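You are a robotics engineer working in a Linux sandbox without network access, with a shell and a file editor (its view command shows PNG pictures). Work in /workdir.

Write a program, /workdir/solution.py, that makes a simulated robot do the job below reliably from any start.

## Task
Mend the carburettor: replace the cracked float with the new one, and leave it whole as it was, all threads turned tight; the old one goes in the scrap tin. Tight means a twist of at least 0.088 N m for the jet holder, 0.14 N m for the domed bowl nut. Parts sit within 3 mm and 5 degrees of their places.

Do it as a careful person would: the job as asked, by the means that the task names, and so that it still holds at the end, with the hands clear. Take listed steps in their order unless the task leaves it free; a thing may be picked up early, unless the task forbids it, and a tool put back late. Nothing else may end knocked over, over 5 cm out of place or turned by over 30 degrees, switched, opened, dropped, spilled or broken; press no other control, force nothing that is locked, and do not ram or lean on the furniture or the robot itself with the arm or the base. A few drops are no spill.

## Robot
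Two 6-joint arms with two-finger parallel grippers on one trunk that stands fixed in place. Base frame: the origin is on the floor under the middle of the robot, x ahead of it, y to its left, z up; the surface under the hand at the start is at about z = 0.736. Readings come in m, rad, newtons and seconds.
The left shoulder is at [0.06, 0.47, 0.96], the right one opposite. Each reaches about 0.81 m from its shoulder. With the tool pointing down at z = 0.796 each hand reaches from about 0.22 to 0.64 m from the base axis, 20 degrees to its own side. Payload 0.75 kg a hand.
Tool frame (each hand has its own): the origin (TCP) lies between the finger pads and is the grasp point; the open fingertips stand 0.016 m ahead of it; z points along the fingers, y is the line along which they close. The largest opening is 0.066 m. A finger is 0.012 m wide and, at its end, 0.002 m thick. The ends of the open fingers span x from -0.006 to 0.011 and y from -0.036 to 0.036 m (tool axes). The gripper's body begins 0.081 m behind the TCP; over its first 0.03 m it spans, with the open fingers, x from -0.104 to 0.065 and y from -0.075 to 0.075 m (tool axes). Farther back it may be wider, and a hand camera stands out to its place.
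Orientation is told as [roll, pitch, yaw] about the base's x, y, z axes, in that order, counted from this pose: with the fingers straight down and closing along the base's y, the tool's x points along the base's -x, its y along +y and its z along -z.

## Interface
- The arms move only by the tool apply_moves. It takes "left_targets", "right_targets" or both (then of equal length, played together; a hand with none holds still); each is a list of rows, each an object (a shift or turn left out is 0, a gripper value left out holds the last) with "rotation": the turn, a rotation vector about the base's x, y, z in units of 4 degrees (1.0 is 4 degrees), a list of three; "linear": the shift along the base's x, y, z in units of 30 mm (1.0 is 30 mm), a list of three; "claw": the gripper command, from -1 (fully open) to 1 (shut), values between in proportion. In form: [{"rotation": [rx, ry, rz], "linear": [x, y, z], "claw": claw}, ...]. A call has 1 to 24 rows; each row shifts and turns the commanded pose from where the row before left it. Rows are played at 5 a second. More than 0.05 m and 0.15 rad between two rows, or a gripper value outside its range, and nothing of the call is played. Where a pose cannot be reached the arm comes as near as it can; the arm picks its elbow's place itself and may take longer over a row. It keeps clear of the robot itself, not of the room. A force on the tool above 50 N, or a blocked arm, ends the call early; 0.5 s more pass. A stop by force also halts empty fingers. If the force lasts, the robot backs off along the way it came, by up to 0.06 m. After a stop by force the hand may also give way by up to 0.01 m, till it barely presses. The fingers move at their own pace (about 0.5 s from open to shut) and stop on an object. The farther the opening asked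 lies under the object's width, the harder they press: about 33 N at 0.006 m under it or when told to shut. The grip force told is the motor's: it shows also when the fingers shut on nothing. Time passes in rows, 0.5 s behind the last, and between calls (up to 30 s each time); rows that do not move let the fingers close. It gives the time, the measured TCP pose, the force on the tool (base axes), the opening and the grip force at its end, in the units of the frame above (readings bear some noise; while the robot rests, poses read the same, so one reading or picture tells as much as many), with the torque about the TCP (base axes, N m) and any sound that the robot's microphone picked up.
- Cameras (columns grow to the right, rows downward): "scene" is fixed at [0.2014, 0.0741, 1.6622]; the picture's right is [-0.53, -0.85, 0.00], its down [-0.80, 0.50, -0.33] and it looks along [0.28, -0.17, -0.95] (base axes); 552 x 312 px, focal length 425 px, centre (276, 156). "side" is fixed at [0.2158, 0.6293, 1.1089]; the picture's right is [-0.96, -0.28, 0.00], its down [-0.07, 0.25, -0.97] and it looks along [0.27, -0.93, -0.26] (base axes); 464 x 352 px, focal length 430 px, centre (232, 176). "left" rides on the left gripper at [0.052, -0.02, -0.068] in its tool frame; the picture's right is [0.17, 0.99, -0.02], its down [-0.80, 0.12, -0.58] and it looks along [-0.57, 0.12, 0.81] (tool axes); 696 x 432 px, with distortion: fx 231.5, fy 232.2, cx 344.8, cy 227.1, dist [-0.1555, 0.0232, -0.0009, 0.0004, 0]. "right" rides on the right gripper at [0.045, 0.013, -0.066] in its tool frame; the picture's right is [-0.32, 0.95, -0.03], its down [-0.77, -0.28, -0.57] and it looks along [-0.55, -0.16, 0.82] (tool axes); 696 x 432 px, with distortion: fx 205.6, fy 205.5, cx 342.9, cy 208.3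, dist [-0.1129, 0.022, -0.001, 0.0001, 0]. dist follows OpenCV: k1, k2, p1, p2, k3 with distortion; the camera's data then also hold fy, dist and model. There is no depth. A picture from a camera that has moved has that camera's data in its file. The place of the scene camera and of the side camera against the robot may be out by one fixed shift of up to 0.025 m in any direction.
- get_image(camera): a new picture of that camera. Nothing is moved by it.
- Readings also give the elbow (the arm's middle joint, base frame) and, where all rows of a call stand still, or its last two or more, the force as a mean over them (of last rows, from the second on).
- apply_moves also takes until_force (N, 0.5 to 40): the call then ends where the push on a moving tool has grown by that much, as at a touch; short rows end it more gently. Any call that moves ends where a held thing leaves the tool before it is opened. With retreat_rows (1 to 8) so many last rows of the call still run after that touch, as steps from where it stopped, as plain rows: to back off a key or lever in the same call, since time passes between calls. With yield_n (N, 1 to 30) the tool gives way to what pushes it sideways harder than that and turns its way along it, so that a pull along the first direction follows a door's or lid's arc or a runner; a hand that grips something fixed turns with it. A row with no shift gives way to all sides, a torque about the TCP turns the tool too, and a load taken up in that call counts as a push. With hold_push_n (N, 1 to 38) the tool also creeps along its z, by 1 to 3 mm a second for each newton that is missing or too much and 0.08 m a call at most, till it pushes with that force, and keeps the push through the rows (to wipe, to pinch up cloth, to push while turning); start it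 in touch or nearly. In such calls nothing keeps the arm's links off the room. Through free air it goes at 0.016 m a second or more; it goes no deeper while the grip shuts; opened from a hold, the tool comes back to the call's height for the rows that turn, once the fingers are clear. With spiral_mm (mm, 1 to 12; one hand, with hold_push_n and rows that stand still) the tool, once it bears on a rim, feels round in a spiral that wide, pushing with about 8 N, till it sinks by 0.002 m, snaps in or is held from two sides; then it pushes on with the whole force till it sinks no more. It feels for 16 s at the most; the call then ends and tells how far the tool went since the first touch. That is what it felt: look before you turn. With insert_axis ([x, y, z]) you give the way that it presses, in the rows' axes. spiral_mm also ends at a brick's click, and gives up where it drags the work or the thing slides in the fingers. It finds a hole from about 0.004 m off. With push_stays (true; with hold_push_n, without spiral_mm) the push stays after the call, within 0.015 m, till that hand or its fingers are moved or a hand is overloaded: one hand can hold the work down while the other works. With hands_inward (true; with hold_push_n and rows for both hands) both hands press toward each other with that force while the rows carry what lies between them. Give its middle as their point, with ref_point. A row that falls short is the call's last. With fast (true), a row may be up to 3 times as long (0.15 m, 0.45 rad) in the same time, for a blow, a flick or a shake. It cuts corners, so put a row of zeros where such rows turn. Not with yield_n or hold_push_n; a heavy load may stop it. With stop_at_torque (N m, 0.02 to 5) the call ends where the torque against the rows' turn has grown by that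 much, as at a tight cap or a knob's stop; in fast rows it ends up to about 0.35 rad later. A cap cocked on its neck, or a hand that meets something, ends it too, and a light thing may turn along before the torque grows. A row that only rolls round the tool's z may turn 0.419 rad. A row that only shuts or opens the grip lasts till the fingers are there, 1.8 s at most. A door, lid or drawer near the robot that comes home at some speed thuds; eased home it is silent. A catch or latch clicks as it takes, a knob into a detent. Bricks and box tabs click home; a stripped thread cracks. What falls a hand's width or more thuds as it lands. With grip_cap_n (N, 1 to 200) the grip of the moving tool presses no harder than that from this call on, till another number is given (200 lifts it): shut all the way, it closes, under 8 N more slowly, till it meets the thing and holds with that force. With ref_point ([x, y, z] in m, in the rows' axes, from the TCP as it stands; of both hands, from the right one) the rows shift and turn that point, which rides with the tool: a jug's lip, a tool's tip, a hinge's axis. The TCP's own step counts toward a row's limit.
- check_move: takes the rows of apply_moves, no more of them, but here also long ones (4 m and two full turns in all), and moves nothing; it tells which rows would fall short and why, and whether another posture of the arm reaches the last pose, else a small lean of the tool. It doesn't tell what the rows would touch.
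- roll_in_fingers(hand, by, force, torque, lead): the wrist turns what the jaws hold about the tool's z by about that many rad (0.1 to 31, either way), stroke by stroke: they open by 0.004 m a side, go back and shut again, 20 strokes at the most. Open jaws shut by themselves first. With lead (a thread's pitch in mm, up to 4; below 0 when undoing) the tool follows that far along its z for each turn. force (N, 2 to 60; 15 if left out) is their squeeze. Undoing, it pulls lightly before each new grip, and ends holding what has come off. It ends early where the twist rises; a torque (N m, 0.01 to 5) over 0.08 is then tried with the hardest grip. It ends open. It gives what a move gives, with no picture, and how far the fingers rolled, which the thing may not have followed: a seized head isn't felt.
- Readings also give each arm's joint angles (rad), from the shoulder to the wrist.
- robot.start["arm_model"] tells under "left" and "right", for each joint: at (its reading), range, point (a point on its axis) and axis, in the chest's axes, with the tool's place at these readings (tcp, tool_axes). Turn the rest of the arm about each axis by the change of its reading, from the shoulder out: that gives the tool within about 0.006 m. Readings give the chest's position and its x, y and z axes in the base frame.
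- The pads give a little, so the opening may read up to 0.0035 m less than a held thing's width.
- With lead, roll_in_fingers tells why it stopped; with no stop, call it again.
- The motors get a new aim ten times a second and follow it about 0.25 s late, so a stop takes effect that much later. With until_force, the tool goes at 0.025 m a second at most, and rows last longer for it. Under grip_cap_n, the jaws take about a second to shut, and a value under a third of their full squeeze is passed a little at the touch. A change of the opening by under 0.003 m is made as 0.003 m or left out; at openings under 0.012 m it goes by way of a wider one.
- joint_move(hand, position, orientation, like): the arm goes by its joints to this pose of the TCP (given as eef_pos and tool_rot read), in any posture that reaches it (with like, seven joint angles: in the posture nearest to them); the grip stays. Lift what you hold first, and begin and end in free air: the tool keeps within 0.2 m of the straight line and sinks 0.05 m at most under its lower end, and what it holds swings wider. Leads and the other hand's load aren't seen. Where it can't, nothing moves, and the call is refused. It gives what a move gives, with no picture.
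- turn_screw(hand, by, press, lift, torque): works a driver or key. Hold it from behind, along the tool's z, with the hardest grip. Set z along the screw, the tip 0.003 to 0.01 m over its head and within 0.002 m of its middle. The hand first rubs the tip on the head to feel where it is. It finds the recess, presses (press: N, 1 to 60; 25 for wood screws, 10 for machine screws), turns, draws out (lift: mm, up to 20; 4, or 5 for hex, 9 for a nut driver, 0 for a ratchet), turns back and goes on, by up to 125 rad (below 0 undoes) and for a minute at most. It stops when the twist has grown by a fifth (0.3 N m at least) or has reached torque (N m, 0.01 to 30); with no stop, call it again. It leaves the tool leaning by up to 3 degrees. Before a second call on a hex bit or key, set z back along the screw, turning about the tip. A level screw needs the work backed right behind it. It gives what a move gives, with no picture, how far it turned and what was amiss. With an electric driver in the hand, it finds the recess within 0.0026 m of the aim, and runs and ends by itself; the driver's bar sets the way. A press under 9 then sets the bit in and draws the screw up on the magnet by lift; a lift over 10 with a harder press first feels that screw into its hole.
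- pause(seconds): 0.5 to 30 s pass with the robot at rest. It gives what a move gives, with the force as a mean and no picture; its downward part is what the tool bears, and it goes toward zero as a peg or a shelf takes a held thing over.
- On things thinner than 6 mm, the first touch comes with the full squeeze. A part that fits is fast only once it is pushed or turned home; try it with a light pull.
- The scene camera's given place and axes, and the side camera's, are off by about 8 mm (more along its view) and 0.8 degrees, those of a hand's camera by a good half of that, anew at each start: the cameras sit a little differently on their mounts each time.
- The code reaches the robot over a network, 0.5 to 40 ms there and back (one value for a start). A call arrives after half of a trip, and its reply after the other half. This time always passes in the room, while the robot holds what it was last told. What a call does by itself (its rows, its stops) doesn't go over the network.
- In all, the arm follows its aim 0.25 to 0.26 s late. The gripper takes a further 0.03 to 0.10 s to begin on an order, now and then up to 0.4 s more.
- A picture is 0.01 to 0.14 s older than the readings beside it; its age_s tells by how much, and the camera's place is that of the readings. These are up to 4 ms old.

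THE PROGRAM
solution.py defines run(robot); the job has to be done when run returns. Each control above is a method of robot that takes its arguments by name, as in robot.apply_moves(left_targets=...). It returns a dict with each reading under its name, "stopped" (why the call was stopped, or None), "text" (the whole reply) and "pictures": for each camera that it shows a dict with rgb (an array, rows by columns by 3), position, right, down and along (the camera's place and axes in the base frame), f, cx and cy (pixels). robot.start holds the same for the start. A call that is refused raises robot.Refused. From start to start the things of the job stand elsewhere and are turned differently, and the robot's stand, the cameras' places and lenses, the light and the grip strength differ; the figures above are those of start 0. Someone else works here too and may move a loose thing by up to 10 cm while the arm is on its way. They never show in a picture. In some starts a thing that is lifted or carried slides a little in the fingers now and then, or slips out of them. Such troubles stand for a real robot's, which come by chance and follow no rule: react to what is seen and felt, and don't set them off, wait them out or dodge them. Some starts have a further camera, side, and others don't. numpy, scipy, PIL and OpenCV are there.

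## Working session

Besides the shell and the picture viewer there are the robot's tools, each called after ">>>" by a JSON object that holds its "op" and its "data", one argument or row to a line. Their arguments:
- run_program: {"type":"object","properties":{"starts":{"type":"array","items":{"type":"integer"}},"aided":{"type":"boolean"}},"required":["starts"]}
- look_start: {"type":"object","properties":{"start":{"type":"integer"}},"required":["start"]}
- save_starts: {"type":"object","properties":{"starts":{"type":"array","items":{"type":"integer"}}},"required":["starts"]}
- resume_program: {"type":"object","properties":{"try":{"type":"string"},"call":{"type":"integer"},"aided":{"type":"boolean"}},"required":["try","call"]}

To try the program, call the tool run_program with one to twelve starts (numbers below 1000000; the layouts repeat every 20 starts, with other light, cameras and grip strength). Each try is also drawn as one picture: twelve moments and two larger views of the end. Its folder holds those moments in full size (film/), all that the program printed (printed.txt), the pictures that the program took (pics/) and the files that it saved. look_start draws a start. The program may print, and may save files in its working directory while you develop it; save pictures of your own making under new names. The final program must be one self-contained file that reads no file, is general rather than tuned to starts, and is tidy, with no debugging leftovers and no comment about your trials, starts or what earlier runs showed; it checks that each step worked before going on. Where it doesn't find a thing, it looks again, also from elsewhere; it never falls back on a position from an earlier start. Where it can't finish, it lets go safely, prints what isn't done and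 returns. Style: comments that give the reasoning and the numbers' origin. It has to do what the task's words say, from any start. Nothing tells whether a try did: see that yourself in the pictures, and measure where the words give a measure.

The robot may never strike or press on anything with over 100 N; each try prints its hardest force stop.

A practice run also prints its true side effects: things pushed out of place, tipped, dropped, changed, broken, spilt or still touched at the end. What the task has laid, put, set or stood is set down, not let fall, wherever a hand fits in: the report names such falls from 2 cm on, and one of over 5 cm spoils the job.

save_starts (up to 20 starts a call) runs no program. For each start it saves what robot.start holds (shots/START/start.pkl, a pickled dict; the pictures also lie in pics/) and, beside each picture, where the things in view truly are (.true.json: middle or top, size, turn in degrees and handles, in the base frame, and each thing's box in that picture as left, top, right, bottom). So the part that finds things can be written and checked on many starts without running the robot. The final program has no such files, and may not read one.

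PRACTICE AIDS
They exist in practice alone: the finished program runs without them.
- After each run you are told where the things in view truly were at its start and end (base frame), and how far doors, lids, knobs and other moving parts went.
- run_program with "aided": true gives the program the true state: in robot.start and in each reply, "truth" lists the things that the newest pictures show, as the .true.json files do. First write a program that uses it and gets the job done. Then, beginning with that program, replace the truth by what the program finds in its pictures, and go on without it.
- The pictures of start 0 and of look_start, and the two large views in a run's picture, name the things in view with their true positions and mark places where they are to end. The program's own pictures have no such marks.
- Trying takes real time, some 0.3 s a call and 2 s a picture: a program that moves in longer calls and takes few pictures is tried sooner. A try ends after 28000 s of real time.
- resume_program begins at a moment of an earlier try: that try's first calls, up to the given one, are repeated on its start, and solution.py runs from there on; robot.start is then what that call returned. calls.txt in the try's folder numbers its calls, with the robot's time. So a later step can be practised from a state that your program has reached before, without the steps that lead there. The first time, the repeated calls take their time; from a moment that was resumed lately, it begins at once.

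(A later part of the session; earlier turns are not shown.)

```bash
    gripper = ndimage.binary_dilation(views[0].hidden | (brightness < 0.5 * np.percentile(brightness, 75)), iterations=5)
    for view in views:
        view.hidden = gripper
""")
s=s.replace("arm.offsets, arm.mount, arm.table, arm.fingers = x[:6], mount(x), x[12], fingers","arm.offsets, arm.mount, arm.table = x[:6], mount(x), x[12]").replace("    for view in views:\n        view.fingers = fingers\n","")
open('/workdir/src/30_calib.py','w').write(s)
s=open('/workdir/src/40_vision.py').read()
s=s.replace('v.fingers','v.hidden').replace('(0.0165, -0.004, 0.010, 0.005)','(0.0155, -0.003, 0.009, 0.005)').replace('(-0.0015, thick)','(-0.0005, thick)')
s=s.replace('''    return points, toward >= facing * norm(to_camera[:, :2])[:, None] - 1e-9''','''    cosine = toward / (norm(to_camera[:, :2])[:, None] + 1e-9)
    return points, (cosine >= facing[0]) & (cosine <= facing[1])''').replace("facing is the least cosine","facing is the range of the cosine")
a=s.index('def search('); b=s.index('def fit(')
s=s[:a]+'''def search(views, rims, centre, radius, step=0.0012):
    """Places within radius of centre, and how well the rims fit the pictures there (0 to 1)."""
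    places = level_grid(centre[:2] - radius, centre[:2] + radius, step, centre[2]).reshape(-1, 3)
    places = places[norm(places - centre) <= radius]
    total, count = np.zeros((2, len(places)))
    for view, (rings, quality, facing) in itertools.product(views, rims):
        image = measure(view, quality)
        for some in np.array_split(np.arange(len(places)), len(places) // 8000 + 1):
            points, used = silhouette(view, places[some], rings, facing)
            points, used, outward = points[:, ::2], used[:, ::2], ROUND[::2] * 1.2 * step
            fall = sample(image, view.project(points - outward)) - sample(image, view.project(points + outward))
            fall = np.where(used, np.clip(norm(fall) - 0.15 if fall.ndim == 3 else fall, -1, 1), np.nan)
            total[some] += np.nansum(fall, 1) / np.maximum(used.sum(1), 1)
            count[some] += np.isfinite(fall).sum(1) / np.maximum(used.sum(1), 1)
    return places, total / np.maximum(count, len(rims) * max(0.7, 0.3 * len(views)))


'''+s[b:]
s=s.replace('''def circles(''','''def find_tin(views, centre, radius, size):
    """Centre and yaw of the red rectangle near centre, and how well it fits (0 to 1)."""
    step = 0.002
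    redness = [np.clip((tint(view, 0, 1) - 0.62) / 0.12, -1, 1) for view in views]      # wood is under 0.45
    grid = level_grid(centre[:2] - radius - 0.08, centre[:2] + radius + 0.08, step, centre[2])
    # Under the tin, the pictures are red both at the foot's and at the rim's height.
    red = np.minimum(laid(views, redness, grid)[0], laid(views, redness, grid + UP * size[2])[0])
    cells, best = level_grid((-0.08, -0.08), (0.081, 0.081), step, 0), (0, None, 0)
    for yaw in np.radians(np.arange(0, 180, 6)):
        beyond = (np.abs(cells @ turn(UP * yaw)) - size / 2)[..., :2].max(2)
        kernel = np.where(beyond < 0, 1.0, -0.5 * (beyond < 0.01))
        score = cv2.filter2D(red, -1, kernel / np.abs(kernel).sum()) * (norm(grid - centre) <= radius)
        if score.max() > best[0]:
            best = score.max(), grid.reshape(-1, 3)[score.argmax()], yaw
    return best


def bare_table(views, table):
    """Points of the table, and how far each is from anything that is not bare wood at the table's level."""
    step = 0.002
    grid = level_grid((0.1, -0.8), (0.7, 0.8), step, table)
    bare = np.sort(grain(views, grid)[2], axis=0)[-2] > 0.45
    bare = blur(bare, 4) > 0.5
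    DEV.keep("bare", bare)  #dev
    room = ndimage.distance_transform_edt(np.pad(bare, 1))[1:-1, 1:-1] * step
    return grid[::5, ::5].reshape(-1, 3), room[::5, ::5].ravel()


def circles(''')
open('/workdir/src/40_vision.py','w').write(s)
EOF
cat > src/50_parts.py <<'EOF'
# ---------------------------------------------------------------- the carburettor's parts

# Sizes in mm at full scale, measured in the hand cameras; heights count from the carburettor's foot.
# The whole set is some percent larger or smaller at each start: the washer's height tells the factor.
WASHER_MIDDLE, STUD_TOP, NUT_TOP = 136.5, 146, 153
TIN_SIZE, TIN_FLOOR, BOARD_TOP = (105, 95, 25), 4, 8

# A rim is (stacked rings as (radius, height), the quality that falls off outward, the arc that is used).
ALL, NEAR, FAR = (-1, 1), (-0.2, 1), (-1, 0.15)
GASKET = [([(29.7, 84)], "dark", NEAR), ([(25.7, 85), (25, 90)], "light", NEAR)]
STUD_RINGS = [(3, 138), (3, 145), (2.2, 146)]
FLOAT_RINGS = [(22, 0), (22.6, 1.5), (22.6, 15.5), (22, 17)]
BAFFLE_RINGS = [(18.8, 0), (18.8, 2.5)]
BOWL_RINGS = [(28.4, 0), (28, 38), (25.7, 44), (21, 48), (12, 50)]

# seat: height of the underside when fitted. width: across the gripped faces. hold: fingertips above the
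# underside. squeeze: N. turns: of its 1 mm thread till it is free. torque: N m, the task's least figure.
PARTS = {
    "domed nut": dict(seat=138, height=15, radius=8, width=14, hold=3, squeeze=20, turns=5.8, torque=0.14,
                      rims=[([(7.5, 0), (7.5, 8), (6.3, 10.5), (4.8, 13), (2.2, 15)], "brass", ALL)]),
    "washer": dict(seat=135, height=3, radius=10.4, width=20.8, hold=0, squeeze=10,
                   rims=[([(10.3, 0), (10.3, 3)], "red", ALL)]),
    "bowl": dict(seat=85, height=50, radius=28.5, width=56, hold=16, squeeze=20,
                 rims=[(BOWL_RINGS, "any", ALL)]),
    "jet holder": dict(seat=117.5, height=9.3, radius=9.6, width=16.8, hold=3.5, squeeze=20, turns=4.3, torque=0.088,
                       rims=[([(8.8, 0), (8.8, 9.3)], "brass", ALL), ([(5, 9.3)], "dark", ALL)]),
    "baffle": dict(seat=107.5, height=10, radius=18.8, width=15.5, hold=4.5, squeeze=20,
                   rims=[(BAFFLE_RINGS, "any", ALL), (BAFFLE_RINGS, "grey", ALL)]),
    "cracked float": dict(seat=88.5, height=17, radius=22.6, width=45.2, hold=8, squeeze=8,
                          rims=[(FLOAT_RINGS, "any", ALL), ([(8.2, 17)], "dark", ALL)]),
    "new float": dict(seat=88.5, height=17, radius=22.6, width=45.2, hold=8, squeeze=8,
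                      rims=[(FLOAT_RINGS[2:], "light", ALL), ([(8.2, 17)], "dark", ALL)]),
}


def scaled(rims, mm):
    return [(np.array(rings) * mm, quality, facing) for rings, quality, facing in rims]


class Part:
    """A part in metres; place is the middle of its underside, and on tells what it rests on."""

    def __init__(self, name, mm, seat, height, radius, width, hold, squeeze, rims, turns=0, torque=0):
        self.name, self.squeeze, self.turns, self.torque, self.rims = name, squeeze, turns, torque, scaled(rims, mm)
        self.seat, self.height, self.radius, self.width, self.hold = np.array([seat, height, radius, width, hold]) * mm
        self.opening = min(self.width + 0.014, FULL_OPENING)
        self.place, self.on, self.spin = None, "stud", 0.0
EOF
cat > src/60_job.py <<'EOF'
# ---------------------------------------------------------------- the job

# Fingertip poses for the survey of the right arm (mirrored for the left), all over 4 cm above the tallest part:
# x, y, z, yaw, and the tilts away from the shoulder and across. Varied tilts and yaws bring out the offsets.
SURVEY = [(.34, -.56, .95, -.4, .1, -.1), (.36, -.42, .95, .3, 0, 0), (.42, -.34, .97, .5, .25, 0),
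          (.28, -.30, .94, 0, 0, .2), (.36, -.25, .94, -.9, 0, 0), (.42, -.20, .95, .2, 0, -.2),
          (.34, -.18, .94, 1.4, 0, 0), (.34, -.16, .95, 2.4, 0, 0), (.30, -.14, .99, .8, -.2, 0),
          (.40, -.08, .96, 0, .3, 0), (.28, -.04, .95, -.6, 0, 0), (.33, 0, .96, .5, .3, .15),
          (.30, .06, .97, -.1, .45, -.15)]
SIXTH = np.pi / 3           # a hexagon's period
PITCH = 0.001               # of both threads


class Job:
    def __init__(self, robot):
        self.arms = [Arm(robot, "right"), Arm(robot, "left")]
        self.working = None

    # ------------------------------------------------------------ getting to know the scene

    def stand_by(self, arm):
        place = arm.kin.shoulder * [1, 1.06, 0] + [0.24, 0, 0.99]
        arm.jump(place, arm.attitude(place))

    def scan(self, arm):
        mirror, views = 1 if arm.side == "right" else -1, []
        for x, y, z, yaw, lean, sway in SURVEY:
            place = np.array([x, y * mirror, z])
            outward = unit((place - arm.kin.shoulder) * LEVEL)
            tilt = turn(lean * np.cross(outward, UP) + sway * mirror * outward)
            arm.glide(place, tilt @ turn(UP * yaw * mirror) @ FINGERS_DOWN, pace=0.03, rest=4)
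            views.append(arm.look())
        self.stand_by(arm)
        return views

    def survey(self):
        DEV.mark("survey")  #dev
        for arm in self.arms:
            self.stand_by(arm)
        views, washers = {}, {}
        for arm in self.arms:
            views[arm] = self.scan(arm)
            calibrate(arm, views[arm])
            score, washers[arm] = find_carburettor(views[arm], arm.table)
            DEV.note(arm.side, "carb", float(score), washers[arm] * 1e3, arm.table, arm.offsets * 1e3)  #dev
            if score < 0.3:
                raise Trouble("the carburettor was not found")
        self.main = arm = min(self.arms, key=lambda a: norm((washers[a] - a.kin.shoulder) * LEVEL))
        # Each arm's own picture of the room is off by some mm; shift the other's onto the main arm's.
        self.table = arm.table
        for other in self.arms:
            shift = np.r_[(washers[arm] - washers[other])[:2], arm.table - other.table]
            other.kin.move(shift)
            other.take(other.reply)
            for view in views[other]:
                view.C = view.C + shift
        self.spots, self.room = bare_table(views[arm], self.table)
        self.mm = (washers[arm][2] - self.table) / WASHER_MIDDLE
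        self.foot = np.r_[washers[arm][:2], self.table]
        close = self.walk_round(arm)
        for _ in range(2):
            middle = self.foot + UP * WASHER_MIDDLE * self.mm
            middle, share = fit(close, scaled([([(10.3, -1.5), (10.3, 1.5)], "red", (-0.6, 1))], self.mm), middle,
                                [0.005, 0.005, 0.01, 0.0005], reach=0.005)
            self.mm, self.foot = (middle[2] - self.table) / WASHER_MIDDLE, np.r_[middle[:2], self.table]
        DEV.note("main", arm.side, "foot", self.foot * 1e3, "scale", self.mm * 1e3, "share", share)  #dev
        if share < 0.5 or not 0.00085 < self.mm < 0.00115:
            raise Trouble("the washer was not recognised")
        self.parts = {name: Part(name, self.mm, **sizes) for name, sizes in PARTS.items()}
        score, self.tin, self.tin_yaw = max((find_tin(seen, self.foot, 0.35, np.array(TIN_SIZE) * self.mm)
                                             for seen in views.values()), key=lambda found: found[0])
        DEV.note("tin", float(score), self.tin * 1e3, self.tin_yaw)  #dev
        new = self.parts["new float"]
        places, scores = max((search(seen[::2], new.rims, np.array([0.38, self.foot[1], self.table + BOARD_TOP * self.mm]),
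                                     0.36, 0.003) for seen in views.values()), key=lambda found: found[1].max())
        new.place, new.on = places[scores.argmax()], "table"
        DEV.note("float", scores.max(), scores[norm(places - new.place) > 0.02].max(), new.place * 1e3)  #dev

    def walk_round(self, arm):
        """Three pictures of the carburettor, a third of a turn apart, so that one-sided errors cancel."""
        views = []
        for spin in (2.1, -2.1, 0.0):
            self.travel(arm, self.foot + UP * (NUT_TOP * self.mm + 0.018), arm.attitude(self.foot, spin), FULL_OPENING)
            views.append(arm.look())
        return views

    def landmark(self):
        """The rims by which the body is known in its present state."""
        if self.parts["bowl"].on != "stud":
            return scaled(GASKET, self.mm)
        if self.parts["domed nut"].on == "stud":
            return [(rings + [0, self.parts["domed nut"].seat], *rest) for rings, *rest in self.parts["domed nut"].rims]
        return scaled([(STUD_RINGS, "not red" if self.parts["washer"].on == "stud" else "brass", FAR)], self.mm)

    def locate_body(self, arm):
        views = self.walk_round(arm)
        places, scores = search(views, self.landmark(), self.foot, 0.015)
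        foot, share = fit(views, self.landmark(), places[scores.argmax()], [0.003, 0.003, 0.002, 0.0003], 0.002)
        DEV.note("body", (foot - self.foot) * 1e3, scores.max(), share)  #dev
        if scores.max() < 0.4:
            raise Trouble("the carburettor is no longer where it stood")
        self.foot[:2] = foot[:2]

    # ------------------------------------------------------------ moving about

    def travel(self, arm, place, R, opening=None):
        """Go to a pose by way of a level that is above everything, and come to rest there."""
        if self.working not in (None, arm):
            self.working.glide(self.overhead(self.working, self.working.p, self.working.R), self.working.R)
            self.stand_by(self.working)
        self.working = arm
        if norm((place - arm.p) * LEVEL) > 0.012:
            for waypoint, axes in ((arm.p, arm.R), (place, R)):
                waypoint = self.overhead(arm, waypoint, axes)
                arm.glide(waypoint, axes)
                arm.settle(waypoint, axes, 0.006)
        arm.glide(place, R, pace=0.012)
        arm.settle(place, R, 0.002, 0.004)
        arm.steady(opening=opening)

    def overhead(self, arm, place, R):
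        """The point on the travelling level over a place, drawn in as far as the arm's reach asks."""
        point = np.r_[place[:2], self.table + NUT_TOP * self.mm + 0.03]
        for _ in range(20):
            q = arm.posture(point, R)
            if q is not None and q[2] > 0.45:
                break
            point = point - 0.003 * unit((point - arm.kin.shoulder) * LEVEL)
        return point

    def clearance(self, place, R, opening, but):
        """Least gap between the hand, with its fingertips at a place, and what stands about."""
        hand = [corner for corners in finger_solids(opening) for corner in corners]
        hand += list(itertools.product(np.linspace(-0.104, 0.065, 9), np.linspace(-0.075, 0.075, 8), (-0.081, -0.12, -0.16)))
        hand = place + (np.array(hand) - UP * TIP) @ R.T
        posts = [(self.foot, 0.075, 0.09), (self.foot, 0.03, 0.155)] * (norm((place - self.foot) * LEVEL) > 0.01)
        posts += [(self.tin, 0.068, 0.025)] * (norm((place - self.tin) * LEVEL) > 0.03)
        posts += [(p.place, p.radius, p.height) for p in self.parts.values() if p.on == "table" and p is not but]
        return min((np.maximum(norm((hand - at) * LEVEL) - radius, hand[:, 2] - at[2] - height).min()
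                    for at, radius, height in posts), default=1.0)

    def stance(self, arm, part, place, lean):
        """The cost and the spin of the best way for this arm to hold a part at a place with this lean."""
        best = (np.inf, 0.0)
        for spin in (0, 0.3, -0.3, 0.6, -0.6) + (() if lean else (1, -1, 1.5, -1.5, 2, -2, 2.6, -2.6)):
            R = arm.attitude(place, spin, lean)
            high = np.r_[place[:2], self.table + STUD_TOP * self.mm + 0.012 + part.hold]
            q = arm.kin.posture(high - R[:, 2] * TIP, R)
            gap = self.clearance(place + UP * part.hold, R, part.opening, part)
            if q is not None and arm.kin.allows(q) and q[2] > 0.25 and gap > 0.002:
                cost = lean + 0.1 * abs(spin) + 2 * max(0.75 - q[2], 0) + 30 * max(0.015 - gap, 0)
                best = min(best, (cost, spin))
        return best

    def route(self, part, start, end, arms):
        """The cheapest (cost, arm, lean) that serves both ends; only stout round parts bear a leaning grip."""
        leans = np.radians(np.arange(0, 41, 5)) if part.width > 0.04 else [0.0]
        return min(((self.stance(arm, part, start, lean)[0] + self.stance(arm, part, end, lean)[0], arm, lean)
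                    for arm in arms for lean in leans), key=lambda way: way[0])

    def free_spots(self, part):
        """Places on the bare table with room for this part and the open fingers round it."""
        need = max(part.radius, part.opening / 2) + 0.025
        free = (self.room > need) & (norm((self.spots - self.foot) * LEVEL) > 0.1 + need)
        free &= norm((self.spots - self.tin) * LEVEL) > 0.07 + need
        for other in self.parts.values():
            if other.on == "table" and other is not part:
                free &= norm((self.spots - other.place) * LEVEL) > need + other.radius + max(other.height, part.height)
        return self.spots[free]

    def parking_spot(self, arm, part, lean):
        """A free spot at easy reach (0.42 m from the shoulder), near the carburettor but clear of the leaflet."""
        spots = self.free_spots(part)
        cost = (np.abs(norm((spots - arm.kin.shoulder) * LEVEL) - 0.42) + 0.3 * norm(spots - self.foot)
                + 3 * np.maximum(0.19 - norm(spots - self.foot), 0) + 2 * np.maximum(spots[:, 0] - self.foot[0] - 0.06, 0))
        for spot in spots[np.argsort(cost)][:60]:
            if self.stance(arm, part, spot, lean)[0] < lean + 0.3:
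                return spot
        raise Trouble("there is no free place for the %s" % part.name)

    # ------------------------------------------------------------ taking and setting down

    def seat(self, part):
        return self.foot + UP * part.seat

    def grasp(self, arm, part, R):
        """Close on a part from just above it. A part too thin to aim for is taken with the fingertips resting."""
        goal = part.place + UP * part.hold
        for _ in range(4):
            arm.release(part.opening if part.hold else part.width + 0.008)
            if part.hold:
                if not arm.creep(goal, R):
                    arm.bear(0, R)
                arm.settle(np.r_[goal[:2], max(goal[2], arm.p[2] - 0.001)], R)
                arm.steady()
            else:
                arm.creep(goal - 0.008 * UP, R, step=0.0015)
                arm.bear(4, R)
            DEV.st(arm, goal, "pre-grip")  #dev
            if arm.p[2] < goal[2] + 0.003 and norm((arm.p - goal) * LEVEL) < 0.002:
                arm.grip(part.squeeze)
                DEV.st(arm, goal, "gripped")  #dev
                if -0.0035 < arm.width - part.width < 0.003:
                    arm.carry(part)
                    DEV.snap(arm)  #dev
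                    return
                arm.release(part.opening)
            arm.creep(part.place + UP * (part.height + 0.008), R, step=0.003)
        raise Trouble("the %s could not be gripped" % part.name)

    def let_go(self, arm, part, R):
        """Take the pressure off, open, and rise clear."""
        arm.bear(1, R)
        part.place = arm.p.copy()
        arm.release(part.opening - 0.004 * (part.on == "tin"))
        DEV.st(arm, part.place, "released")  #dev
        top = self.table + STUD_TOP * self.mm if part.on == "stud" else part.place[2] + part.height
        arm.creep(np.r_[arm.p[:2], max(top, part.place[2] + part.height) + 0.008], R, step=0.004, limit=8)

    def set_down(self, arm, part, place, R, on="table"):
        DEV.mark("set " + part.name)  #dev
        self.travel(arm, place + UP * (0.035 if on == "tin" else 0.02), R)
        DEV.snap(arm)  #dev
        if arm.creep(place - 0.012 * UP, R):
            raise Trouble("nothing took the %s's weight" % part.name)
        DEV.st(arm, place, "down")  #dev
        part.on = on
        self.let_go(arm, part, R)
        DEV.snap(arm)  #dev

    def park(self, arm, part, lean):
        spot = self.parking_spot(arm, part, lean)
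        part.spin = self.stance(arm, part, spot, lean)[1]
        self.set_down(arm, part, spot, arm.attitude(spot, part.spin, lean))

    def pick_up(self, arm, part, lean):
        DEV.mark("pick " + part.name)  #dev
        level = self.table + (BOARD_TOP * self.mm if part.name == "new float" else 0)
        for _ in range(4):
            R = arm.attitude(part.place, self.stance(arm, part, part.place, lean)[1], lean)
            self.travel(arm, part.place + UP * (part.height + 0.015), R, FULL_OPENING)
            view = arm.look()
            places, scores = search([view], part.rims, np.r_[part.place[:2], level], 0.12)
            place, share = fit([view], part.rims, places[scores.argmax()], [0.003, 0.003, 1e-5, 0.0004])
            moved = (place - part.place) * LEVEL
            DEV.note("seen", moved * 1e3, scores.max(), share)  #dev
            if scores.max() < 0.5:
                raise Trouble("the %s was not found" % part.name)
            part.place = part.place + moved
            if norm(moved) < 0.006:
                break
        self.grasp(arm, part, R)
        arm.creep(arm.p + 0.01 * UP, R, step=0.004, limit=8)
        part.on = "hand"
        DEV.snap(arm)  #dev

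    # ------------------------------------------------------------ on and off the stud

    def draw_off(self, arm, part, R):
        above = self.foot + UP * (STUD_TOP * self.mm + 0.008)
        free = arm.creep(above, R, step=0.003, limit=4.5)
        DEV.st(arm, above, "drawn", free)  #dev
        DEV.snap(arm)  #dev
        return free

    def take_off(self, arm, part, lean):
        DEV.mark("take " + part.name)  #dev
        R = arm.attitude(self.foot, 0.0, lean)
        part.place = self.seat(part)
        self.travel(arm, self.foot + UP * (NUT_TOP * self.mm + 0.012), R, part.opening)
        if part.turns:
            self.unscrew(arm, part)
        else:
            self.grasp(arm, part, R)
            if not self.draw_off(arm, part, R):
                raise Trouble("the %s sticks on the stud" % part.name)
        part.on = "hand"

    def feel_for_hole(self, arm, centre, R):
        """Slide round in widening circles, bearing down with 5 N, till the part sinks."""
        top = arm.p[2]
        for radius, count in ((0.0, 2), (0.0012, 8), (0.0024, 12), (0.0036, 16)):
            for offset in circles([(radius, 0)], count):
                ease = np.clip(0.5 * (arm.force[2] - 5) / arm.STIFFNESS, -0.001, 0.003)
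                arm.nudge(0.8 * (centre + offset - arm.p) * LEVEL + ease * UP, R)
                if arm.p[2] < top - 0.0013:
                    DEV.st(arm, centre, "sank", radius)  #dev
                    return True
        return False

    def thread_on(self, arm, part, R):
        """Lower the held part over the stud till it rests on its seat, or a nut on its thread."""
        goal = self.seat(part) + UP * part.turns * PITCH * 0.95
        line = goal - 0.008 * UP
        for _ in range(4):
            arm.creep(line, R, step=0.002)
            DEV.st(arm, goal, "contact")  #dev
            DEV.snap(arm)  #dev
            if arm.p[2] < goal[2] + (0.0012 if part.turns else 0.0025):
                return True
            if not self.feel_for_hole(arm, line, R):
                return False
            line[:2] = arm.p[:2]
        return False

    def put_on(self, arm, part, lean):
        DEV.mark("put " + part.name)  #dev
        R = arm.attitude(self.foot, 0.0, lean)
        self.travel(arm, self.foot + UP * (STUD_TOP * self.mm + 0.014), R)
        DEV.snap(arm)  #dev
        if not self.thread_on(arm, part, R):
            DEV.st(arm, self.seat(part), "NOT ON")  #dev
        part.on = "stud"
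        if part.turns:
            self.screw_down(arm, part)
        else:
            self.let_go(arm, part, R)

    # ------------------------------------------------------------ threads

    def upright(self, arm):
        return turn(np.cross(arm.R[:, 2], -UP)) @ arm.R

    def regrip(self, arm, part, end, height, squeeze):
        """Open, roll by whole sixths toward one end (+1, -1) of the wrist's range, centre and grip again."""
        arm.release(part.opening + 0.004)
        arm.roll(end * SIXTH * np.floor((2.95 - end * arm.aim[5]) / SIXTH), fast=True)
        goal = self.seat(part) + UP * (part.hold + height)
        arm.settle(goal, self.upright(arm), 0.0008)
        arm.steady()
        arm.grip(squeeze)
        DEV.st(arm, goal, "regrip")  #dev

    def face_flats(self, arm, part):
        """Feel the hexagon's width at three angles and turn the fingers to where it is least."""
        widths = []
        for _ in range(3):
            arm.grip(10)
            widths.append(arm.width)
            arm.release(part.opening)
            arm.roll(SIXTH / 3)
        widest = np.angle(np.dot(widths, np.exp(2j * np.pi * np.arange(3) / 3))) / 6
        DEV.note("flats", np.array(widths) * 1e3, widest)  #dev
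        arm.roll(widest - SIXTH / 2)

    def unscrew(self, arm, part):
        R = self.upright(arm)
        arm.creep(self.seat(part) + UP * part.hold, R)
        arm.steady()
        self.face_flats(arm, part)
        turns = 0.0
        while turns < part.turns + 5:
            risen = min(turns, part.turns * 0.95) * PITCH
            self.regrip(arm, part, 1, risen, part.squeeze if turns else 33)
            # Bearing down keeps the loose body from turning along while the thread breaks free.
            arm.bear(3 if turns else 8, self.upright(arm))
            before = arm.q[5]
            arm.roll(-SIXTH * np.floor((2.95 + arm.aim[5]) / SIXTH))
            turns += (before - arm.q[5]) / (2 * np.pi)
            DEV.st(arm, self.seat(part), "undone", turns)  #dev
            if turns > part.turns + 0.6:
                part.place = self.seat(part) + UP * part.turns * 0.95 * PITCH
                arm.carry(part)
                DEV.snap(arm)  #dev
                if self.draw_off(arm, part, self.upright(arm)):
                    return
                arm.bear(0, self.upright(arm))
        raise Trouble("the %s does not come off" % part.name)

    def screw_down(self, arm, part):
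        turns, twists, start = 0.0, [], arm.tcp[2]
        arm.carry(None)
        while turns < part.turns + 3:
            arm.bear(5, self.upright(arm))
            phase = arm.aim[5]
            while arm.aim[5] < 2.95 - SIXTH / 4:
                arm.roll(SIXTH / 4)
                turns += 1 / 24
                twists.append(arm.moment[2])
                if len(twists) > 6 and twists[-1] - np.median(twists[-30:]) > 0.085:
                    if self.tighten(arm, part, np.median(twists[-30:]), phase):
                        DEV.note("tight after", turns)  #dev
                        return
            DEV.st(arm, self.seat(part), "done up", turns, np.array(twists[-20:]).max())  #dev
            DEV.snap(arm)  #dev
            arm.bear(1, self.upright(arm))
            arm.release(part.opening)
            arm.roll(-((arm.aim[5] - phase + 0.01) % SIXTH) + 0.01)
            self.regrip(arm, part, -1, max(part.turns * 0.95 - turns, 0) * PITCH, part.squeeze)
        raise Trouble("the %s does not get tight" % part.name)

    def tighten(self, arm, part, idle, phase):
        twists = []
        for _ in range(3):
            arm.roll(0.015)
            twists.append(arm.moment[2] - idle)
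        DEV.note("snug?", np.array(twists), idle)  #dev
        if np.mean(twists) < 0.07:
            return False
        arm.bear(1, self.upright(arm))
        self.regrip(arm, part, -1, 0.0, 33)
        arm.bear(10, self.upright(arm))
        twists = []
        for _ in range(30):
            arm.roll(0.03)
            twists.append(arm.moment[2] - idle)
            if len(twists) >= 3 and np.mean(twists[-3:]) > part.torque + 0.07:
                break
        DEV.note("twists", np.array(twists))  #dev
        DEV.st(arm, self.seat(part), "tight")  #dev
        arm.roll(-0.02)
        self.let_go(arm, part, self.upright(arm))
        return True

    def touch_off(self, arm):
        """Touch the nut's top with shut fingers: that ties their length to the heights the camera measured."""
        top, R = self.foot + UP * NUT_TOP * self.mm, arm.attitude(self.foot)
        arm.play([], opening=0.0, rest=3, grip_cap_n=15)
        arm.settle(top + 0.012 * UP, R, 0.001, 0.004)
        if not arm.creep(top - 0.006 * UP, R, step=0.0015):
            DEV.st(arm, top, "touch")  #dev
            arm.tip += np.clip(arm.p[2] - top[2], -0.003, 0.003)
            arm.carry(None)
        arm.creep(top + 0.01 * UP, R, step=0.004)

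    # ------------------------------------------------------------ the steps

    def remove(self, name):
        part, arm = self.parts[name], self.main
        if name != "domed nut":
            self.locate_body(arm)
        lean = self.route(part, self.seat(part), self.seat(part), [arm])[2]
        self.take_off(arm, part, lean)
        self.park(arm, part, lean)

    def scrap(self, name):
        part = self.parts[name]
        self.locate_body(self.main)
        _, arm, lean = self.route(part, self.seat(part), self.tin, self.arms)
        DEV.note("route", arm.side, lean)  #dev
        self.align(arm, lean)
        self.take_off(arm, part, lean)
        for _ in range(3):
            R = arm.attitude(self.tin, self.stance(arm, part, self.tin, lean)[1], lean)
            self.travel(arm, self.overhead(arm, self.tin, R), R)
            score, tin, self.tin_yaw = find_tin([arm.look()], self.tin, 0.13, np.array(TIN_SIZE) * self.mm)
            DEV.note("tin", float(score), (tin - self.tin) * 1e3)  #dev
            moved, self.tin = norm(tin - self.tin), tin
            if moved < 0.012:
                break
        self.set_down(arm, part, self.tin + UP * TIN_FLOOR * self.mm, R, "tin")

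    def align(self, arm, lean):
        """Shift the helping arm's frame so that it sees the carburettor where the main arm does."""
        self.travel(arm, self.foot + UP * (NUT_TOP * self.mm + 0.02), arm.attitude(self.foot, 0.0, lean),
                    None if arm.load else FULL_OPENING)
        view = arm.look()
        places, scores = search([view], self.landmark(), self.foot, 0.02)
        foot, share = fit([view], self.landmark(), places[scores.argmax()], [0.003, 0.003, 1e-5, 0.0003], 0.002)
        DEV.note("align", (foot - self.foot) * 1e3, scores.max(), share)  #dev
        if arm is not self.main:
            arm.kin.move(self.foot - foot)
            arm.take(arm.reply)

    def refit(self, name):
        part = self.parts[name]
        self.locate_body(self.main)
        _, arm, lean = self.route(part, part.place, self.seat(part), self.arms if name == "new float" else [self.main])
        DEV.note("route", arm.side, lean)  #dev
        if arm is not self.main:
            self.align(arm, lean)
        self.pick_up(arm, part, lean)
        self.put_on(arm, part, lean)

    def steps(self):
        outer = ["domed nut", "washer", "bowl", "jet holder", "baffle"]
        return ([(self.remove, name) for name in outer] + [(self.scrap, "cracked float")]
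                + [(self.refit, name) for name in ["new float"] + outer[::-1]])


def run(robot):
    job = Job(robot)
    job.survey()
    job.touch_off(job.main)
    for n, (step, name) in enumerate(job.steps()):
        DEV.checkpoint(job, n)  #dev
        step(name)
    for arm in job.arms:
        arm.glide(job.overhead(arm, arm.p, arm.R), arm.R)
        job.stand_by(arm)
EOF
python3 - <<'EOF'
s=open('/workdir/src/10_core.py').read()
s=s.replace('''        self.shoulder = self.points[1]
''','''        self.shoulder, self.origin = self.points[1], np.zeros(3)

    def move(self, shift):
        """Shift the whole chain; origin keeps where the frame of the readings then lies."""
        self.points, self.tcp, self.origin = self.points + shift, self.tcp + shift, self.origin + shift
''')
open('/workdir/src/10_core.py','w').write(s)
s=open('/workdir/src/20_arm.py').read()
s=s.replace('np.array(read["eef_pos"]), axes','self.kin.origin + read["eef_pos"], axes').replace("position=p.tolist(), orientation=angles.tolist(),\n                                        like","position=(p - self.kin.origin).tolist(),\n                                        orientation=angles.tolist(), like")
open('/workdir/src/20_arm.py','w').write(s)
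s=open('/workdir/dev_head.py').read()
s=s.replace("v.p=arm.p; v.Rt=arm.R; s.views.append(v)","""v.p=arm.tcp; v.pt=arm.p; v.Rt=arm.R; v.width=arm.width; v.load=arm.load and arm.load.name; s.views.append(v)
    def snap(s,arm):
        if 'truth' not in s.data['start']: return
        arm.look(); T=[o for o in s.calls[-1]['reply'].get('truth',[]) if 'centre' in o]; key=s.tag.split()[-1]
        s.note('     T',*['%s %s y%.0f t%s'%(o['name'][-9:],[round(x*1e3) for x in o['centre']],o['yaw'],o.get('tilt')) for o in T if o['name'].endswith('body') or key in o['name'].replace('bowl nut','nut').replace('float bowl','bowl')])
    def st(s,a,c,*x):
        f1=lambda v,k=1,n=1:'['+' '.join('%.*f'%(n,x*k) for x in v)+']'
        s.note(*x,f1(a.p-c,1e3),'w%.1f'%(a.width*1e3),'F%.0f'%a.force[2],a.reply.get('sound',''))
    def checkpoint(s,job,n):
        def flat(o): return {k:v for k,v in o.__dict__.items() if k not in('robot','kin','reply','load','arms','parts','main','working')}
        s.keep('cp%d'%n,_pk.loads(_pk.dumps(dict(n=n,job=flat(job),arms=[(flat(a),a.kin.origin) for a in job.arms],parts={k:flat(p) for k,p in job.parts.items()},main=job.arms.index(job.main),working=job.arms.index(job.working)))))
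        s.note('CP',n)""")
s=s.replace("not in('rgb','fingers')},","not in('rgb','hidden')},'hid':cv2.imencode('.png',v.hidden.astype('uint8'))[1],").replace("cv2.imencode('.png',v.rgb)[1]","cv2.imencode('.jpg',v.rgb,[cv2.IMWRITE_JPEG_QUALITY,98,cv2.IMWRITE_JPEG_SAMPLING_FACTOR,cv2.IMWRITE_JPEG_SAMPLING_FACTOR_444])[1]").replace("args=a,","args={x:(len(y) if x.endswith('targets') else y) for x,y in a.items()},")
open('/workdir/dev_head.py','w').write(s)
s=open('/workdir/off.py').read()
s=s.replace("v.fingers=np.zeros(v.rgb.shape[:2],bool)","v.hidden=cv2.imdecode(v.hid,0)>0 if hasattr(v,'hid') else np.zeros(v.rgb.shape[:2],bool)")
open('/workdir/off.py','w').write(s)
s=open('/workdir/calls.py').read().replace("p=k['p']+.014*k['R'][:,2]","p=k['p']"); open('/workdir/calls.py','w').write(s)
EOF
cat > t_r.py <<'EOF'
import off; from off import *
ims=[]; off.DEV.keep=lambda k,v: ims.append(v*255)
for f in sorted(glob.glob('runs/006*/cal.pkl')):
    d=pickle.load(open(f,'rb')); T=truth(pickle.load(open(f.replace('cal','log'),'rb'))['start']['truth'])
    for side in ('right','left'):
        V=[mkview(v) for v in d[side]['views']][:12]; zt=d[side]['zt']
        for v in V: v.hidden=d[side]['fingers']
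        s,c=find_carburettor(V,zt); mm=(c[2]-zt)/136.5; foot=np.r_[c[:2],zt]; off_=(c-T['red fibre washer']['centre'])*LEVEL
        t=time.time(); bare_table(V,zt); t1=time.time(); sc,tin,yaw=find_tin(V,foot,.35,np.array(TIN_SIZE)*mm); t2=time.time()
        P,S=search(V[::2],scaled(PARTS['new float']['rims'],mm),np.array([.38,c[1],zt+.008]),.36,.003); b=P[S.argmax()]
        print(f[14:16],side[0],'tin %.2f'%sc,((tin-off_-T['scrap tin']['centre'])[:2]*1e3).round(),round(np.degrees(yaw)-T['scrap tin']['yaw'])%180,'float %.2f/%.2f'%(S.max(),S[norm(P-b)>.02].max()),((b-off_-T['float']['centre'])[:2]*1e3).round(),'%.1f %.1f %.1f'%(t1-t,t2-t1,time.time()-t2))
mont(ims,4,'/tmp/a.png',.45)
EOF
python3 t_r.py; df -h . | tail -1
```

```text
13 r tin 0.69 [2. 0.] 179 float 0.98/0.44 [-7.  2.] 0.2 0.5 1.9
13 l tin 0.40 [2. 0.] 179 float 0.94/0.48 [-8.  8.] 0.2 0.5 1.9
17 r tin 0.15 [0. 3.] 1 float 0.99/0.45 [-2. -2.] 0.2 0.5 1.9
17 l tin 0.24 [0. 3.] 1 float 0.79/0.50 [-0.  4.] 0.2 0.5 1.9
/dev/vda        252G  2.7G   79G   4% /Traceback (most recent call last):
  File "/workdir/t_r.py", line 11, in <module>
    print(f[14:16],side[0],'tin %.2f'%sc,((tin-off_-T['scrap tin']['centre'])[:2]*1e3).round(),round(np.degrees(yaw)-T['scrap tin']['yaw'])%180,'float %.2f/%.2f'%(S.max(),S[norm(P-b)>.02].max()),((b-off_-T['float']['centre'])[:2]*1e3).round(),'%.1f %.1f %.1f'%(t1-t,t2-t1,time.time()-t2))
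                                           ~~~^~~~~
TypeError: unsupported operand type(s) for -: 'NoneType' and 'float'
```

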